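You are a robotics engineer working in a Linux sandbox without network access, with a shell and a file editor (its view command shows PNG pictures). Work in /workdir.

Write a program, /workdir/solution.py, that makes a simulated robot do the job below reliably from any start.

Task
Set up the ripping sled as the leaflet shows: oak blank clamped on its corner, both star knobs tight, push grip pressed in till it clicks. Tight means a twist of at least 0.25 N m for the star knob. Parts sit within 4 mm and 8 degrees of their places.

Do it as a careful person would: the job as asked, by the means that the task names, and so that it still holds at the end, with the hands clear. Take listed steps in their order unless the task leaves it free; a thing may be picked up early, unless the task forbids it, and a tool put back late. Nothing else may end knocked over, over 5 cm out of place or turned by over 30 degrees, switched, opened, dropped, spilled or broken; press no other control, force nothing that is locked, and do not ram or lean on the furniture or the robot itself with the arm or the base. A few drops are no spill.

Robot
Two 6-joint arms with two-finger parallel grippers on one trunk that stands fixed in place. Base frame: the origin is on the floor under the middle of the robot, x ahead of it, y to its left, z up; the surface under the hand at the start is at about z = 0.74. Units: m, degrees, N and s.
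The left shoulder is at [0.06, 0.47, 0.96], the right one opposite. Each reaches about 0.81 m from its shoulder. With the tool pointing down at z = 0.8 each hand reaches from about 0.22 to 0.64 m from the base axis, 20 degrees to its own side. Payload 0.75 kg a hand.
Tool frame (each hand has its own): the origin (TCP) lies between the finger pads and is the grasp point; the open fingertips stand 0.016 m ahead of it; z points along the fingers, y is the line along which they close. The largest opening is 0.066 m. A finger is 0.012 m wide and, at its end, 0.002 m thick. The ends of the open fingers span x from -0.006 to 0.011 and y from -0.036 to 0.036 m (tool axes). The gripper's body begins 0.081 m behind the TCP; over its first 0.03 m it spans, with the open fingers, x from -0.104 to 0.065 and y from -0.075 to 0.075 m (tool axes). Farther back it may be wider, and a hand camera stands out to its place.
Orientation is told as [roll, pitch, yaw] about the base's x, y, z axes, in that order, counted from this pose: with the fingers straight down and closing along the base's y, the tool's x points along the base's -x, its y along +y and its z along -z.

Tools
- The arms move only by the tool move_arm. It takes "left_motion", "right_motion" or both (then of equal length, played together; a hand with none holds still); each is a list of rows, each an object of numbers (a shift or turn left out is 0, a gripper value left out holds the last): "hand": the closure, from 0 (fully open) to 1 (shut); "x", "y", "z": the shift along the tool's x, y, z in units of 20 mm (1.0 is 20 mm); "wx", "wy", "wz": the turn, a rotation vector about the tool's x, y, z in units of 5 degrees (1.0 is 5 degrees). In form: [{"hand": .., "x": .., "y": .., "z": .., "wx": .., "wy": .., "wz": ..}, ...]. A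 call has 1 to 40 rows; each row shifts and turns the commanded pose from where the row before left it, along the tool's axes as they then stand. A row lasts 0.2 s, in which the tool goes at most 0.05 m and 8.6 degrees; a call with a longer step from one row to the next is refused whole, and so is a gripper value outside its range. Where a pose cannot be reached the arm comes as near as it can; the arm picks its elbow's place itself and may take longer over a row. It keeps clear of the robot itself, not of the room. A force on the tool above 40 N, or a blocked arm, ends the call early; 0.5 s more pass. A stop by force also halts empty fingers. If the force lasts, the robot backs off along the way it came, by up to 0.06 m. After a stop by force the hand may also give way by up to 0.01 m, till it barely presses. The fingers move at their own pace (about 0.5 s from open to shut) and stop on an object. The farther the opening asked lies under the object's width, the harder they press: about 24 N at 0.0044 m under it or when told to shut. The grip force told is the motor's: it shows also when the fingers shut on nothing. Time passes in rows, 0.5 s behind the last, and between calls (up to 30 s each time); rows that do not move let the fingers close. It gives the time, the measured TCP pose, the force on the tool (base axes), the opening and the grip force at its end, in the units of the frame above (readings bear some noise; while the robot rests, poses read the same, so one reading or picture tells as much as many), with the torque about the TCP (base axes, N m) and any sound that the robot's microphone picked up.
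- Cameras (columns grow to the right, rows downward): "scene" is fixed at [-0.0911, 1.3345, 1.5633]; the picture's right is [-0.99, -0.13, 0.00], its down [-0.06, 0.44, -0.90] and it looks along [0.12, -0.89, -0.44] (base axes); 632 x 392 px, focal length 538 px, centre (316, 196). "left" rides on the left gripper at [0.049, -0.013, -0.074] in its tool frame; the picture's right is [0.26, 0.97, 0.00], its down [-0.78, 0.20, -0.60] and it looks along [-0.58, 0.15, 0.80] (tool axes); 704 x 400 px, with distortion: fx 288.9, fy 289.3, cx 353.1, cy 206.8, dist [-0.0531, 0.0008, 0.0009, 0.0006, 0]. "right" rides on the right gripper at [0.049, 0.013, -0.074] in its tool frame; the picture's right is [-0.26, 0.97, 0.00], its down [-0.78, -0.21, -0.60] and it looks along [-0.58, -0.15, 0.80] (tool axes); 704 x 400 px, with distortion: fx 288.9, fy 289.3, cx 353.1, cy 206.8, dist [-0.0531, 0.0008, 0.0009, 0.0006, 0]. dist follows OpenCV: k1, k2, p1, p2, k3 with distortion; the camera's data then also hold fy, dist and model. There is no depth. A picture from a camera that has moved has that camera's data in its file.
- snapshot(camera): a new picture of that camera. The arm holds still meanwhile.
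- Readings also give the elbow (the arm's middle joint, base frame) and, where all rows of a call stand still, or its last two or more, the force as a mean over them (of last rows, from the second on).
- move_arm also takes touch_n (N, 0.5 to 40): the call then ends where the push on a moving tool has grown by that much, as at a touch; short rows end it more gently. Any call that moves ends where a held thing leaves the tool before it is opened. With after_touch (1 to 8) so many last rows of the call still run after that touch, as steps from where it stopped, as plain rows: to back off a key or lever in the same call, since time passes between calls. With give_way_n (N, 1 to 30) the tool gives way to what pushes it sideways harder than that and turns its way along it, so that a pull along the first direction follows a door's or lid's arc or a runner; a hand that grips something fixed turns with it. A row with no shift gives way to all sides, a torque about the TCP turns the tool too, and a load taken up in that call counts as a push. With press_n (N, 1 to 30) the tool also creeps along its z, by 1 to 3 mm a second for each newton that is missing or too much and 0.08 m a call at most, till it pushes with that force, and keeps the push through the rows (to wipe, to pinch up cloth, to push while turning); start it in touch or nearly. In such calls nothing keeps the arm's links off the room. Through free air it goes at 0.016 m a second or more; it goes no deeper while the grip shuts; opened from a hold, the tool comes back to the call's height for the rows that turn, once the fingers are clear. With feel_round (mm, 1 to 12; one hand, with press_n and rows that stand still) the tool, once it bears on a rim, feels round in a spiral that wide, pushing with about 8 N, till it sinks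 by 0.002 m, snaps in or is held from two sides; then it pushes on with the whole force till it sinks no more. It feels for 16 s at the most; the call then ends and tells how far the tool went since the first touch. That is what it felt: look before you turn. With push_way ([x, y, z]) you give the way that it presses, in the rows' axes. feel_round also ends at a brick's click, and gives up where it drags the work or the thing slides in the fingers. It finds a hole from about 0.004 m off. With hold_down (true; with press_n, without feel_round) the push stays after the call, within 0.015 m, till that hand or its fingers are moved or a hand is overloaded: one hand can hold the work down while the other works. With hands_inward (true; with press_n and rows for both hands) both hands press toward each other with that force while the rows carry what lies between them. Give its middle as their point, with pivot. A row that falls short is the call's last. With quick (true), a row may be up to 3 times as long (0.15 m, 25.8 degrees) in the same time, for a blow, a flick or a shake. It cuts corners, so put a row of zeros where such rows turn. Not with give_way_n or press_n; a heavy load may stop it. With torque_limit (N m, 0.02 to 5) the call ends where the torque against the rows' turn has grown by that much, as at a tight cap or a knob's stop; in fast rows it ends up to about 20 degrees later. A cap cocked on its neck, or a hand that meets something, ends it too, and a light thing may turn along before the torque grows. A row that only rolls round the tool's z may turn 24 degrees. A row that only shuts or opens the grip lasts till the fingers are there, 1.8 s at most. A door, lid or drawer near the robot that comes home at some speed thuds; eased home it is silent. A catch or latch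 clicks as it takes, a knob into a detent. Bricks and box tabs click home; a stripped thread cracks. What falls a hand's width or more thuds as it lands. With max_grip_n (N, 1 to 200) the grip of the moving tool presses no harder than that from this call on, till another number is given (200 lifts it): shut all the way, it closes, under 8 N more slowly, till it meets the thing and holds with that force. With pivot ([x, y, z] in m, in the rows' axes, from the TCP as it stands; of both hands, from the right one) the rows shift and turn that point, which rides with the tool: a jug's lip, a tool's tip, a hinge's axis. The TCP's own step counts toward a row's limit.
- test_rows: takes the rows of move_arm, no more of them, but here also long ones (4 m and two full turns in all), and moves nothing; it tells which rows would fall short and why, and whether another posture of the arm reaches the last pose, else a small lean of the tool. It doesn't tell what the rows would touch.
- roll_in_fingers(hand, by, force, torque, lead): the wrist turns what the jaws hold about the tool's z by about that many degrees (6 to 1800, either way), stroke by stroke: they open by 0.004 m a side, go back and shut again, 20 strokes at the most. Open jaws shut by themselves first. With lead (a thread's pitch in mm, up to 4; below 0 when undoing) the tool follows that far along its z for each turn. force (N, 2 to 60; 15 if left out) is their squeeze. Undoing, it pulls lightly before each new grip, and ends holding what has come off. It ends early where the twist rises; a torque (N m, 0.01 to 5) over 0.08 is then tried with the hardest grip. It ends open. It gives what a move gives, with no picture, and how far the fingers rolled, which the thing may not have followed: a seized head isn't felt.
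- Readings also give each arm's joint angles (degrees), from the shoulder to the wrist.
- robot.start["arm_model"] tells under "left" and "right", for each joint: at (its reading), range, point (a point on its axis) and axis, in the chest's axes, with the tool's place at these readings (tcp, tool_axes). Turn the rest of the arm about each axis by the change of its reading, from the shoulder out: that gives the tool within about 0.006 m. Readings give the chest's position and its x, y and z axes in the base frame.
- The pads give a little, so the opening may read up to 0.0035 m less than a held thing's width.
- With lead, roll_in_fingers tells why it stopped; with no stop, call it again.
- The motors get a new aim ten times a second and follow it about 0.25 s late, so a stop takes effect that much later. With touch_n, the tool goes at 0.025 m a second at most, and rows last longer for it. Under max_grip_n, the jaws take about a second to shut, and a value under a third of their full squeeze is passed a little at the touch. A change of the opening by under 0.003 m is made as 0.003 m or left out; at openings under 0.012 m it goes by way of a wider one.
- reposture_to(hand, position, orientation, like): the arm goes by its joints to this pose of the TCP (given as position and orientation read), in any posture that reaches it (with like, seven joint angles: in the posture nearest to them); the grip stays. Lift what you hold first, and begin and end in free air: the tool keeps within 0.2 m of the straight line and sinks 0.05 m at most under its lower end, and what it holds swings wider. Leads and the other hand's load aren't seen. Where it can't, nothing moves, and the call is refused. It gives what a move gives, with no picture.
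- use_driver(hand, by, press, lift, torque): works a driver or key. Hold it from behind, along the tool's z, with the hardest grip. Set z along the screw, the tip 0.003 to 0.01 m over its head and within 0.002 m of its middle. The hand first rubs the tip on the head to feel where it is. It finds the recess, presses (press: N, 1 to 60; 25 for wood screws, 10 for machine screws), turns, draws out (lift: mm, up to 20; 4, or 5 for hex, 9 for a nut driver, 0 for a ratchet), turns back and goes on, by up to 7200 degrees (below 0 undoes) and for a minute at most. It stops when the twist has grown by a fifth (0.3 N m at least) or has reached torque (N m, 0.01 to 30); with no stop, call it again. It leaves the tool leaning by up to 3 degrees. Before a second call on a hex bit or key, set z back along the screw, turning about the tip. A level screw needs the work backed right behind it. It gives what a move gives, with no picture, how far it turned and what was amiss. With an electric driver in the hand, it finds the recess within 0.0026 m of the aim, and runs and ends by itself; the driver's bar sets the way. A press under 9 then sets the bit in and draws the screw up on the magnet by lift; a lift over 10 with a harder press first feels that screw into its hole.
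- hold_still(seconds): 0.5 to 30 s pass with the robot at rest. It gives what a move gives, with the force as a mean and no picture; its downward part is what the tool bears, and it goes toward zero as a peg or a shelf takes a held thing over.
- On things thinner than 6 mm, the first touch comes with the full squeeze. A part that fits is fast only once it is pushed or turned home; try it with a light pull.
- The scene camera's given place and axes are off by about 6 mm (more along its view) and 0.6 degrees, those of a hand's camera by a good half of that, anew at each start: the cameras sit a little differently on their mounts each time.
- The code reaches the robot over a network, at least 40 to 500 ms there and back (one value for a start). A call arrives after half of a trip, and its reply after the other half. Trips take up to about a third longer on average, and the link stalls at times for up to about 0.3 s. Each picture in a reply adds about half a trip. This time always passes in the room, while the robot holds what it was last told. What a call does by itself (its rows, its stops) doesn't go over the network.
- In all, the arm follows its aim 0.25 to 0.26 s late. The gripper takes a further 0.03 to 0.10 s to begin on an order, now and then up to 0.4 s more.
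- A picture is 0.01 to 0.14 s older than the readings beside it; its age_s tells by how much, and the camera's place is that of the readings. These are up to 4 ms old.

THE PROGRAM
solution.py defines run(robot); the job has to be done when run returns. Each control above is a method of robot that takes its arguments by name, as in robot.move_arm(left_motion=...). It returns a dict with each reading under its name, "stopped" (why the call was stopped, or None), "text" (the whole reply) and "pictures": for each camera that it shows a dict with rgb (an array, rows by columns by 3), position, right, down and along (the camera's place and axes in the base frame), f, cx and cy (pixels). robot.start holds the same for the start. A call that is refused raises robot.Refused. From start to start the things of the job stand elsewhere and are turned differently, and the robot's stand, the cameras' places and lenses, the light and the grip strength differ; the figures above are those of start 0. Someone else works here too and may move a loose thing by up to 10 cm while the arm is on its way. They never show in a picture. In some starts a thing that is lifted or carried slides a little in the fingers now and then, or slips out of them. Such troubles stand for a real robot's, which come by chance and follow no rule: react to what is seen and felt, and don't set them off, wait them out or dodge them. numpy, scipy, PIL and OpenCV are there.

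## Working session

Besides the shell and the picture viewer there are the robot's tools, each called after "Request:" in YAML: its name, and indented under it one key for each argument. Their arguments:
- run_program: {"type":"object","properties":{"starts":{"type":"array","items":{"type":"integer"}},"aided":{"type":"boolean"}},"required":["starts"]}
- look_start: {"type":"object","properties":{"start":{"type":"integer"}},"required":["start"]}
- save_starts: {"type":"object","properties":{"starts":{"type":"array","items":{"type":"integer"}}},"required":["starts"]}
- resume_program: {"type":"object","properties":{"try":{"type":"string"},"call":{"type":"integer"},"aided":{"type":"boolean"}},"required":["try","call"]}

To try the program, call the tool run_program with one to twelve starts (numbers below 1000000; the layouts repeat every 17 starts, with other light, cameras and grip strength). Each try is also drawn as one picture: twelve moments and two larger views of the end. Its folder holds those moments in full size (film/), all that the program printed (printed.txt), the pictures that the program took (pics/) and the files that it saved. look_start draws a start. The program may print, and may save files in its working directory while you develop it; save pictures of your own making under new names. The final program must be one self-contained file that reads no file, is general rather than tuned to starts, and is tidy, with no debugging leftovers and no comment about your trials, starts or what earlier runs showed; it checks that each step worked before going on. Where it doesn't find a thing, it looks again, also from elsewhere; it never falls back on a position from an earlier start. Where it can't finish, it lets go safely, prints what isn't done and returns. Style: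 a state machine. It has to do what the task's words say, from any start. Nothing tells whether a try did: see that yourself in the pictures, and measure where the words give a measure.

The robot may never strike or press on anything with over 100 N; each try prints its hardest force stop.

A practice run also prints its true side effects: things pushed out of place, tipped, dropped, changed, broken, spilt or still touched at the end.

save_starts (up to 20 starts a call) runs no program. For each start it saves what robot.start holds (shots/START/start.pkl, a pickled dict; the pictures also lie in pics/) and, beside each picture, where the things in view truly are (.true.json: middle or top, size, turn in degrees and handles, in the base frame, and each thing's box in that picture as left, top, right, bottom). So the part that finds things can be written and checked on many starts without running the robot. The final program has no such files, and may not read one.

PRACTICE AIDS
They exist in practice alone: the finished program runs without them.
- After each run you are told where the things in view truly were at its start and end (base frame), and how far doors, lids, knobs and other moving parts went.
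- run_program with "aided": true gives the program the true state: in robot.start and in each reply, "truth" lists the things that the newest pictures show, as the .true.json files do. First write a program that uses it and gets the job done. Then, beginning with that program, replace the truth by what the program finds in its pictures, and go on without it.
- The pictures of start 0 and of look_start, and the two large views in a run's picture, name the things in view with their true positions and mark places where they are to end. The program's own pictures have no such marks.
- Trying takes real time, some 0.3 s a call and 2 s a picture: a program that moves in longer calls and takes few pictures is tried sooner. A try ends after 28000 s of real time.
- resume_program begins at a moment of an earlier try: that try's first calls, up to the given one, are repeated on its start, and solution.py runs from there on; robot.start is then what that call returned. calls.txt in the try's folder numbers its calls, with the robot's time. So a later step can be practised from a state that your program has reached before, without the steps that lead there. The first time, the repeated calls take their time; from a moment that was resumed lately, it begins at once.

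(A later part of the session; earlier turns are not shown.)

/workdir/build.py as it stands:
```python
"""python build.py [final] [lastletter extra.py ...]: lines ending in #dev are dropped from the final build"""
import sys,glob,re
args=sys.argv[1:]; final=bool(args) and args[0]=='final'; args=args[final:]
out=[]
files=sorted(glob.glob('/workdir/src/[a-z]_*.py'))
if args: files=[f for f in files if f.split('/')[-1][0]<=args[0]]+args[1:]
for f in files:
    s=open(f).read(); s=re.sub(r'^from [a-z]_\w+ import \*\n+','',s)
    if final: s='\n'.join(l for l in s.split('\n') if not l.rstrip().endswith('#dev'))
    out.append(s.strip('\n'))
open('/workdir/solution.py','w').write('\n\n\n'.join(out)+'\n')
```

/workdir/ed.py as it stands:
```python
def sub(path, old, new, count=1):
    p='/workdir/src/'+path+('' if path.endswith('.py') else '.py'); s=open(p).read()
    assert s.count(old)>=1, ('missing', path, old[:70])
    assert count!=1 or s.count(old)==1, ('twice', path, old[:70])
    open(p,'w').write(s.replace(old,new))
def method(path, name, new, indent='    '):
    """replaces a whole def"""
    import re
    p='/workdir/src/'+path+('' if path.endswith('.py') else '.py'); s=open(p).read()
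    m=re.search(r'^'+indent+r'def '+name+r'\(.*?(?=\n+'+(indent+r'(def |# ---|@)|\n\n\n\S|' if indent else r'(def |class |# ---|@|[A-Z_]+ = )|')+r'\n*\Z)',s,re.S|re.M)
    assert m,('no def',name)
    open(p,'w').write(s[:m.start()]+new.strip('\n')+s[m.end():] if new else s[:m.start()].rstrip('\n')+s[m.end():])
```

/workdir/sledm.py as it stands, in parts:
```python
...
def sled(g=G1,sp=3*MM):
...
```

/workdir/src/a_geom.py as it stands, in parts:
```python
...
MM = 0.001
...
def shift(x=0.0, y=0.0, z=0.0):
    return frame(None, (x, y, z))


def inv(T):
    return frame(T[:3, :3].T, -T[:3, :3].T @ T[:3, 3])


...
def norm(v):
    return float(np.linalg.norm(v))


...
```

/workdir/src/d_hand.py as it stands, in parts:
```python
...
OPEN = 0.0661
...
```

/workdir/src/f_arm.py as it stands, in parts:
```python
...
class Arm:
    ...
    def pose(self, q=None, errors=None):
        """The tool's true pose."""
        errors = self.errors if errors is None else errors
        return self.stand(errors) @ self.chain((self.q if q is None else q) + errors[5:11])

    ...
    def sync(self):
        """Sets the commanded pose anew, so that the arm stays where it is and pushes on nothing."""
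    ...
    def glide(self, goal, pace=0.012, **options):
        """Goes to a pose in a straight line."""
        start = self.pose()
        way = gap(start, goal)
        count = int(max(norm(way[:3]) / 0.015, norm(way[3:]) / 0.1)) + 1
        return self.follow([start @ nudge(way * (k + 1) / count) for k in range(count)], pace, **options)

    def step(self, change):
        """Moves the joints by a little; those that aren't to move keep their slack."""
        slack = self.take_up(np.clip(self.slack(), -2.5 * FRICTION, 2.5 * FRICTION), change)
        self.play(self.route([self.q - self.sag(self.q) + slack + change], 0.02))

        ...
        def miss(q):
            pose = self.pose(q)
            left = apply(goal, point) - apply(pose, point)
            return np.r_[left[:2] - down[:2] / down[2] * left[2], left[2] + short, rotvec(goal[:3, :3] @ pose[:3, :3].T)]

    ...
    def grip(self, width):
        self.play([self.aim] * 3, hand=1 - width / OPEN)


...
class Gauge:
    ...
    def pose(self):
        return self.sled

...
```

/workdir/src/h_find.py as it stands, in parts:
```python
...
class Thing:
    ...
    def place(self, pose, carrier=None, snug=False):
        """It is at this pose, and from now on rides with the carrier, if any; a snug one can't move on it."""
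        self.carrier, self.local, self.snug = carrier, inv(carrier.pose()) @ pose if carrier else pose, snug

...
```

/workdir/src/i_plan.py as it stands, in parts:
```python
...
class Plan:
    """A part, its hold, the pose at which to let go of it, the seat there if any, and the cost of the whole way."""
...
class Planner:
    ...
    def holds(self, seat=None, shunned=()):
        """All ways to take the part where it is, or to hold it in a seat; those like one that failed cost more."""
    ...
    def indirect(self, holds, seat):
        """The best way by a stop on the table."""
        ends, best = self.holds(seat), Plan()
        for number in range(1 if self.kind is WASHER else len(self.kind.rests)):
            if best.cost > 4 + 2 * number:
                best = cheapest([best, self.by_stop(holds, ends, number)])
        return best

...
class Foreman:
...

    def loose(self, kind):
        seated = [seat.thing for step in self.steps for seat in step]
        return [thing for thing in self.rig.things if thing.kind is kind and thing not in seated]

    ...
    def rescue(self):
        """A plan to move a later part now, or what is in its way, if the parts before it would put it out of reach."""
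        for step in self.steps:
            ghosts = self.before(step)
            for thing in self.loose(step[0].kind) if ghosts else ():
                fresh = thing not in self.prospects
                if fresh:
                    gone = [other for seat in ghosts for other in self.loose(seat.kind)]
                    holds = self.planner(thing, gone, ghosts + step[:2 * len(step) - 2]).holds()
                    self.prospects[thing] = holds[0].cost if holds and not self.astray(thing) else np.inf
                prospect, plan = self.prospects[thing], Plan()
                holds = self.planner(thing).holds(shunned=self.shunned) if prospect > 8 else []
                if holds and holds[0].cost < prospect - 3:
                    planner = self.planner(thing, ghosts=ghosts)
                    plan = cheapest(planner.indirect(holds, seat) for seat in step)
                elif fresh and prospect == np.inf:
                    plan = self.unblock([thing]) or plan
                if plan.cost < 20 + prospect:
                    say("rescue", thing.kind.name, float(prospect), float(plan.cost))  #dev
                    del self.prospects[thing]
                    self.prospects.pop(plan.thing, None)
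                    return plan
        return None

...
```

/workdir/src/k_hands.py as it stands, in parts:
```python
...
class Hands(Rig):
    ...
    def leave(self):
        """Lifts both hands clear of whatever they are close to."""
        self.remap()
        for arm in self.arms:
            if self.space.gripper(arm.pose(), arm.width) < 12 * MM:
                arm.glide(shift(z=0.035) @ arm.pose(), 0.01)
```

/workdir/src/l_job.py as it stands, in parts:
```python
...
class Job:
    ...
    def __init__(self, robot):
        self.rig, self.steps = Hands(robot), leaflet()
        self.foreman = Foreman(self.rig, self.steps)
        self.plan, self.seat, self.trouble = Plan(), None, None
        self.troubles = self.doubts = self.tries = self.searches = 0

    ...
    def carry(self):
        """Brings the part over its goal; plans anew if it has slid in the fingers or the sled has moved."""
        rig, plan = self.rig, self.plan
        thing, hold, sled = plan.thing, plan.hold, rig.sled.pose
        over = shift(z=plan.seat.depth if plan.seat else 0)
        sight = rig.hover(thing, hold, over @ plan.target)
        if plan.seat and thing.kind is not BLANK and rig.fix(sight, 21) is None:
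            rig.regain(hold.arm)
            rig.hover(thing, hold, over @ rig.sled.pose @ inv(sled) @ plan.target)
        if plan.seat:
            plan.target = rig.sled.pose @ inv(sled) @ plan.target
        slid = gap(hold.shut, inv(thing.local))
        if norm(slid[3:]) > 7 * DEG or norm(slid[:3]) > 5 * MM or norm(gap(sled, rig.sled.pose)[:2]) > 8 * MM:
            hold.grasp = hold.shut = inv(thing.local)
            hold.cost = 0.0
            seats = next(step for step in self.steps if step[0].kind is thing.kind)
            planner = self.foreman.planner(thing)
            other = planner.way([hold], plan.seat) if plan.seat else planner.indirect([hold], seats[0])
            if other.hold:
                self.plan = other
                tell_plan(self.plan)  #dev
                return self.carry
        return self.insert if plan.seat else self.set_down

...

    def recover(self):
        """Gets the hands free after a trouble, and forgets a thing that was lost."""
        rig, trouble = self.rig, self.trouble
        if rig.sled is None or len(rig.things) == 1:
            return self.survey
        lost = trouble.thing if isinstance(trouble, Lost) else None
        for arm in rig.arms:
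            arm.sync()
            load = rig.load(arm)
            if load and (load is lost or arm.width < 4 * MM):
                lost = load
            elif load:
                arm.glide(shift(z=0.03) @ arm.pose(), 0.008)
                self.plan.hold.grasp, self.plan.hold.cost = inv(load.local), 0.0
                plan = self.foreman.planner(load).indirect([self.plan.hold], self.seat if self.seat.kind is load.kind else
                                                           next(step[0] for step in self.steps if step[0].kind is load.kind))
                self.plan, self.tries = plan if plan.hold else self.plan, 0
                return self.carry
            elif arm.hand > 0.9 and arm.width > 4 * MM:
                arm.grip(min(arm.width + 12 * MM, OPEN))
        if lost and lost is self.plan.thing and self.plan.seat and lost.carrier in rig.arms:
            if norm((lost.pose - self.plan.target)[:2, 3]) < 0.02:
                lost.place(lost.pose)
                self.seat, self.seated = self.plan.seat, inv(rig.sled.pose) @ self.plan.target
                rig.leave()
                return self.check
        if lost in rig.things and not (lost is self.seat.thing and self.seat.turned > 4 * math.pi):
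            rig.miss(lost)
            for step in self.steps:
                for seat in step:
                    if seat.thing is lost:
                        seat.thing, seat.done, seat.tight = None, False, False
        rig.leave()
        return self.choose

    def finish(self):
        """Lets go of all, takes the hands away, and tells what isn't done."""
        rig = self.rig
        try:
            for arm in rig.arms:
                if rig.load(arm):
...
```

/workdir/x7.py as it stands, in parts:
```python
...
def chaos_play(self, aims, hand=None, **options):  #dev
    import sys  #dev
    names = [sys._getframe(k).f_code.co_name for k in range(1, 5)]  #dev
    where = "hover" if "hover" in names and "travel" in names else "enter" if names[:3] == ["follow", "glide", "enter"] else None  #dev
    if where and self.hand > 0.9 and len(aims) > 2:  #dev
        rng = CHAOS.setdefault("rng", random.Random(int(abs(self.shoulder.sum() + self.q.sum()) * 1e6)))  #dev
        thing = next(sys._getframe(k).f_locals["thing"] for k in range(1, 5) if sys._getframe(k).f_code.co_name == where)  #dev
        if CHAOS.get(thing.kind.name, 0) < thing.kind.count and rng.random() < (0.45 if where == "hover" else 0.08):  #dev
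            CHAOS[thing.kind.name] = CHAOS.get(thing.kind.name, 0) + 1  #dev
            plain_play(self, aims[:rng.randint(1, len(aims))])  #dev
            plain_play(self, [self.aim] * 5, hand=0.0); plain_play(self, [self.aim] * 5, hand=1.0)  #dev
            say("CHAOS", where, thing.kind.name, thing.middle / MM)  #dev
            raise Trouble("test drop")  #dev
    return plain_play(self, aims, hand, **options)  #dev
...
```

```bash
cd /workdir && grep -E "TROUBLE|HEARD|SLID" runs/022_start13[2-5]/log.txt | cut -c10-190 | head -40
```

```text
start132/log.txt:[72]    SLID clamp bar 0.81 163 [ 6.7 -0.1  6.4  0.   3.2  1.4] [0.59, 0.8, 0.81, 0.8]
start132/log.txt:[149] TROUBLE the fingers missed the vee block
start132/log.txt:[154] TROUBLE the vee block isn't where it was
start132/log.txt:[301] TROUBLE the fingers missed the push grip
start132/log.txt:[342]    HEARD snap
start132/log.txt:[450]    SLID heel post 0.63 193 [16.  -0.9  8.7  0.6  5.9  0.4] [0.14, 0.63, 0.6, 0.4]
start132/log.txt:[487] TROUBLE the heel post isn't where it was
start132/log.txt:[669]    SLID clamp bar 0.78 238 [-0.6  0.3  2.1  0.1  1.7 -0.4] [0.62, 0.62, 0.65, 0.78]
start133/log.txt:[70] TROUBLE stopped in row 7 (left hand): the held thing left the tool; the commanded pose is now the measured one
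start133/log.txt:[123] TROUBLE the spot on the table isn't free
start133/log.txt:[294]    HEARD snap
start134/log.txt:[73] TROUBLE stopped in row 6 (left hand): the held thing left the tool; the commanded pose is now the measured one
start134/log.txt:[112] TROUBLE the vee block isn't where it was
start134/log.txt:[341]    SLID vee block 0.65 151 [-1.9 -0.1  7.9 -0.1 -0.9 -0.3] [0.46, 0.65, 0.63, 0.65]
start134/log.txt:[1115] TROUBLE the vee block isn't where it was
start134/log.txt:[1157]    SLID vee block 0.87 69 [ 4.3 -0.3 -1.   1.5 11.   2. ] [0.66, 0.83, 0.87, 0.61]
start134/log.txt:[1271]    HEARD snap
start134/log.txt:[1542]    HEARD thud
start134/log.txt:[1542] TROUBLE stopped in row 11 (right hand): the held thing left the tool; the commanded pose is now the measured one
start134/log.txt:[1551] TROUBLE the washer isn't where it was
start134/log.txt:[2325] TROUBLE the washer isn't where it was
start134/log.txt:[2469] TROUBLE stopped in row 6 (left hand): the held thing left the tool; the commanded pose is now the measured one
start134/log.txt:[2482] TROUBLE the washer isn't where it was
start134/log.txt:[2495] TROUBLE the washer isn't where it was
start134/log.txt:[2545] TROUBLE a washer isn't to be found
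start134/log.txt:[2595] TROUBLE a washer isn't to be found
start134/log.txt:[2613] TROUBLE the washer isn't where it was
start134/log.txt:[2662] TROUBLE a washer isn't to be found
start134/log.txt:[2712] TROUBLE a washer isn't to be found
start135/log.txt:[308]    HEARD snap
start135/log.txt:[489] TROUBLE the clamp bar isn't where it was
```

```bash
cd /workdir && cat > e2.py <<'EOF'
from ed import *
sub('i_plan','if holds and holds[0].cost < prospect - 3:','if holds and holds[0].cost < max(prospect - 3, 2 * prospect - 13):')
method('l_job','recover','''    def recover(self):
        """Gets the hands free after a trouble."""
        rig = self.rig
        if len(rig.things) < 2:
            return self.survey
        self.lost = self.trouble.thing if isinstance(self.trouble, Lost) else None
        for arm in rig.arms:
            arm.sync()
            load, pinching = rig.load(arm), arm.hand > 0.9 and arm.width > 4 * MM
            if load and pinching and load is not self.lost:
                return self.put_aside
            if pinching:
                arm.grip(min(arm.width + 12 * MM, OPEN))
            self.lost = load or self.lost
        rig.leave()
        return self.write_off if self.lost else self.choose

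    def put_aside(self):
        """Plans to set down the part that a hand still holds after a trouble."""
        thing, hold = self.plan.thing, self.plan.hold
        hold.arm.glide(shift(z=0.03) @ hold.arm.pose(), 0.008)
        hold.grasp, hold.shut, hold.cost = inv(thing.local), inv(thing.local), 0.0
        plan = self.foreman.planner(thing).indirect([hold], self.foreman.seats(thing.kind)[0])
        self.plan, self.tries = plan if plan.hold else self.plan, 0
        return self.carry

    def write_off(self):
        """Deals with a part that isn't where it was: one that fell right over its seat may have dropped into it."""
        rig, plan, lost = self.rig, self.plan, self.lost
        if lost.carrier in rig.arms and plan.seat and norm((lost.pose - plan.target)[:2, 3]) < 0.02:
            lost.place(lost.pose)
            self.seat, self.seated = plan.seat, inv(rig.sled.pose) @ plan.target
            return self.check
        for seat in self.foreman.seats(lost.kind):
            if seat.thing is lost:
                if seat.turned > 4 * math.pi:
                    return self.choose
                seat.thing, seat.done, seat.tight = None, False, False
        rig.miss(lost)
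        return self.choose
''')
sub('l_job','self.plan, self.seat, self.trouble = Plan(), None, None','self.plan, self.seat, self.seated, self.trouble, self.lost = Plan(), None, None, None, None')
sub('l_job','''            seats = next(step for step in self.steps if step[0].kind is thing.kind)
            planner = self.foreman.planner(thing)
''','''            planner, seats = self.foreman.planner(thing), self.foreman.seats(thing.kind)
''')
sub('i_plan','''    def loose(self, kind):''','''    def seats(self, kind):
        return next(step for step in self.steps if step[0].kind is kind)

    def loose(self, kind):''')
EOF
./py e2.py; sed -i 's/(0.45 if where == "hover" else 0.08)/((0.55 if thing.kind in (WASHER, KNOB, BAR) else 0.25) if where == "hover" else 0.07)/' x7.py; python build.py z x7.py; ./py lint.py; sed -n 260,369p src/f_arm.py
```

```text
unused ['rebuild', 'os', 'persistent_id', 'wrap', 'persistent_load', 'rays']
unknown attrs ['BINS', 'CELL', 'FAR', 'LAYER', 'LIFT', 'MOST_SEARCHES', 'MOST_STATES', 'MOST_STOPS', 'MOST_TROUBLES', 'SCATTER', 'X']
long lines [648, 1329, 1372, 1392]
            self.play(self.route([middle + np.eye(6)[0] * swing], 0.008))
            places.append(apply(self.pose(), point))
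        say("   tug", (places[0] - places[2]) / MM, (places[1] - places[2]) / MM)  #dev
        return norm(places[0] - places[1]) < 2.5 * MM

    def jacobian(self, point, q):
        """For each joint, how a point of the tool shifts as it moves."""
        moved = self.pose(q + 1e-5 * np.eye(7, 6)) @ np.r_[point, 1]
        return (moved[:6, :3] - moved[6, :3]) / 1e-5

    def bear(self, force, point):
        """Leans straight down with a point of the tool."""
        friction = 0.8 * FRICTION * np.tanh(self.jacobian(point, self.q)[:, 2] / -0.05)
        aim = self.q - self.sag(self.q) + self.load(force, point, self.q) + friction
        self.play(self.route([aim], 0.008) + [aim])

    def feel(self, force, radius):
        """Presses straight down and feels round for a hole, within so many millimetres."""
        self.play([self.aim] * 3, press_n=force, push_way=(-self.pose()[2, :3]).tolist(), feel_round=radius)
        say("   felt:", str(self.link.reply["stopped"])[:110])  #dev
        self.sync()

    def grip(self, width):
        self.play([self.aim] * 3, hand=1 - width / OPEN)


class Sight:
    """A picture together with the readings at which it was taken."""

    def __init__(self, arm, picture):
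        self.arm, self.q, self.width = arm, arm.q.copy(), arm.width
        self.view = View(picture)

    def mask(self):
        self.view.free, self.view.fields = free_pixels(self.view, self.arm.seat, self.width), {}
        return self

    def unmask(self):
        self.view.free, self.view.fields = np.ones_like(self.view.free), {}
        return self

    @property
    def camera(self):
        return self.arm.camera(self.q)


class Gauge:
    """A Kalman filter over both arms' errors and the sled's pose, fed with sightings of the sled."""

    SCATTER = spread(0.25, 0.25, 0.25, 0.06, 0.06, 0.06)

    def __init__(self, arms, sled):
        self.arms, self.origin = list(arms), sled
        self.first = np.diag(np.r_[ARM_ERRORS, ARM_ERRORS, mm(50, 50, 10), 0.1 * DEG, 0.1 * DEG, 15 * DEG] ** 2)
        self.cov = self.first.copy()
        self.set(np.zeros(len(self.cov)))

    def set(self, state):
        self.state = state
        self.sled = self.origin @ nudge(state[-6:])
        for arm in self.arms:
            arm.errors = state[self.part(arm)]

    def pose(self):
        return self.sled

    def part(self, arm):
        first = self.arms.index(arm) * len(ARM_ERRORS)
        return slice(first, first + len(ARM_ERRORS))

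    def predict(self, arm, q):
        """The sled's pose in the camera's frame, and how it changes with the state."""
        def seen(state):
            return inv(arm.camera(q, state[self.part(arm)])) @ self.origin @ nudge(state[-6:])

        pose, size = seen(self.state), len(self.state)
        rate = np.zeros((6, size))
        for k in [*range(size)[self.part(arm)], *range(size - 6, size)]:
            rate[:, k] = gap(pose, seen(self.state + 1e-5 * np.eye(size)[k])) / 1e-5
        return pose, rate

    def doubt(self, sight):
        rate = self.predict(sight.arm, sight.q)[1]
        return rate @ self.cov @ rate.T + self.SCATTER

    def learn(self, sightings, afresh=False):
        """Takes in (arm, readings, sled's pose in the camera's frame, information on it) for some pictures."""
        before = np.zeros(len(self.state)) if afresh else self.state
        for _ in range(4 if afresh else 1):
            info = np.linalg.inv(self.first if afresh else self.cov)
            pull = info @ (before - self.state)
            for arm, q, seen, told in sightings:
                pose, rate = self.predict(arm, q)
                weight = told @ np.linalg.inv(np.eye(6) + self.SCATTER @ told)
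                info, pull = info + rate.T @ weight @ rate, pull + rate.T @ weight @ gap(pose, seen)
            self.set(self.state + np.linalg.solve(info, pull))
        self.cov = np.linalg.inv(info)

    def anchor(self):
        """From now on all places are told in the frame in which the sled is where it now seems to be."""
        self.cov = self.cov - self.cov[:, -6:] @ np.linalg.solve(self.cov[-6:, -6:] + 1e-10 * np.eye(6), self.cov[-6:])

    def move(self, pose):
        """The sled has been moved to this pose on the table."""
        self.set(np.r_[self.state[:-6], self.state[-6:] + gap(self.sled, pose) * [1, 1, 0, 0, 0, 1]])
        self.loosen(5 * MM, 2 * DEG)

    def loosen(self, metres, angle):
        """Allows for the sled having been moved on the table."""
        self.cov[-6:, -6:] += np.diag([metres ** 2, metres ** 2, 0, 0, 0, angle ** 2])
```

```bash
cd /workdir && ls && wc -l src/*.py solution.py && cat x7.py && cat build.py
```

```text
armfit.py
base.py
build.py
cal13.py
col.py
dev.py
e1.py
e2.py
ed.py
fingerfit.py
fitlib.py
jl.py
lay.py
lg.sh
lint.py
mkres.py
mont.py
off.py
old_h_plan.py
old_src10
old_src4
old_src5
old_src6
old_src7
old_src8
old_src9
partfit.py
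pics
py
runs
shots
show.py
sk.sh
sledfit.py
sledm.py
solution.py
src
start0
t1.py
t10.py
t11.py
t12.py
t13.py
t14.py
t15.py
t16.py
t17.py
t18.py
t19.py
t2.py
t20.py
t21.py
t22.py
t23.py
t24.py
t25.py
t26.py
t27.py
t28.py
t29.py
t3.py
t30.py
t31.py
t31.sh
t32.py
t33.py
t34.py
t35.py
t36.py
t37.py
t4.py
t5.py
t6.py
t7.py
t8.py
t9.py
tfind.py
v
vis.py
x1.py
x2.py
x3.py
x4.py
x6.py
x7.py
x8.py
xlib.py
   110 src/a_geom.py
   139 src/b_shape.py
   182 src/c_view.py
    55 src/d_hand.py
   179 src/e_parts.py
   369 src/f_arm.py
   115 src/g_space.py
   305 src/h_find.py
   341 src/i_plan.py
   428 src/j_rig.py
   277 src/k_hands.py
   279 src/l_job.py
    42 src/z_dev.py
  2832 solution.py
  5653 total
import random  #dev
CHAOS = {}  #dev
plain_play = Arm.play  #dev
def chaos_play(self, aims, hand=None, **options):  #dev
    import sys  #dev
    names = [sys._getframe(k).f_code.co_name for k in range(1, 5)]  #dev
    where = "hover" if "hover" in names and "travel" in names else "enter" if names[:3] == ["follow", "glide", "enter"] else None  #dev
    if where and self.hand > 0.9 and len(aims) > 2:  #dev
        rng = CHAOS.setdefault("rng", random.Random(int(abs(self.shoulder.sum() + self.q.sum()) * 1e6)))  #dev
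        thing = next(sys._getframe(k).f_locals["thing"] for k in range(1, 5) if sys._getframe(k).f_code.co_name == where)  #dev
        if CHAOS.get(thing.kind.name, 0) < thing.kind.count and rng.random() < ((0.55 if thing.kind in (WASHER, KNOB, BAR) else 0.25) if where == "hover" else 0.07):  #dev
            CHAOS[thing.kind.name] = CHAOS.get(thing.kind.name, 0) + 1  #dev
            plain_play(self, aims[:rng.randint(1, len(aims))])  #dev
            plain_play(self, [self.aim] * 5, hand=0.0); plain_play(self, [self.aim] * 5, hand=1.0)  #dev
            say("CHAOS", where, thing.kind.name, thing.middle / MM)  #dev
            raise Trouble("test drop")  #dev
    return plain_play(self, aims, hand, **options)  #dev
Arm.play = chaos_play  #dev
"""python build.py [final] [lastletter extra.py ...]: lines ending in #dev are dropped from the final build"""
import sys,glob,re
args=sys.argv[1:]; final=bool(args) and args[0]=='final'; args=args[final:]
out=[]
files=sorted(glob.glob('/workdir/src/[a-z]_*.py'))
if args: files=[f for f in files if f.split('/')[-1][0]<=args[0]]+args[1:]
for f in files:
    s=open(f).read(); s=re.sub(r'^from [a-z]_\w+ import \*\n+','',s)
    if final: s='\n'.join(l for l in s.split('\n') if not l.rstrip().endswith('#dev'))
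    out.append(s.strip('\n'))
open('/workdir/solution.py','w').write('\n\n\n'.join(out)+'\n')
```

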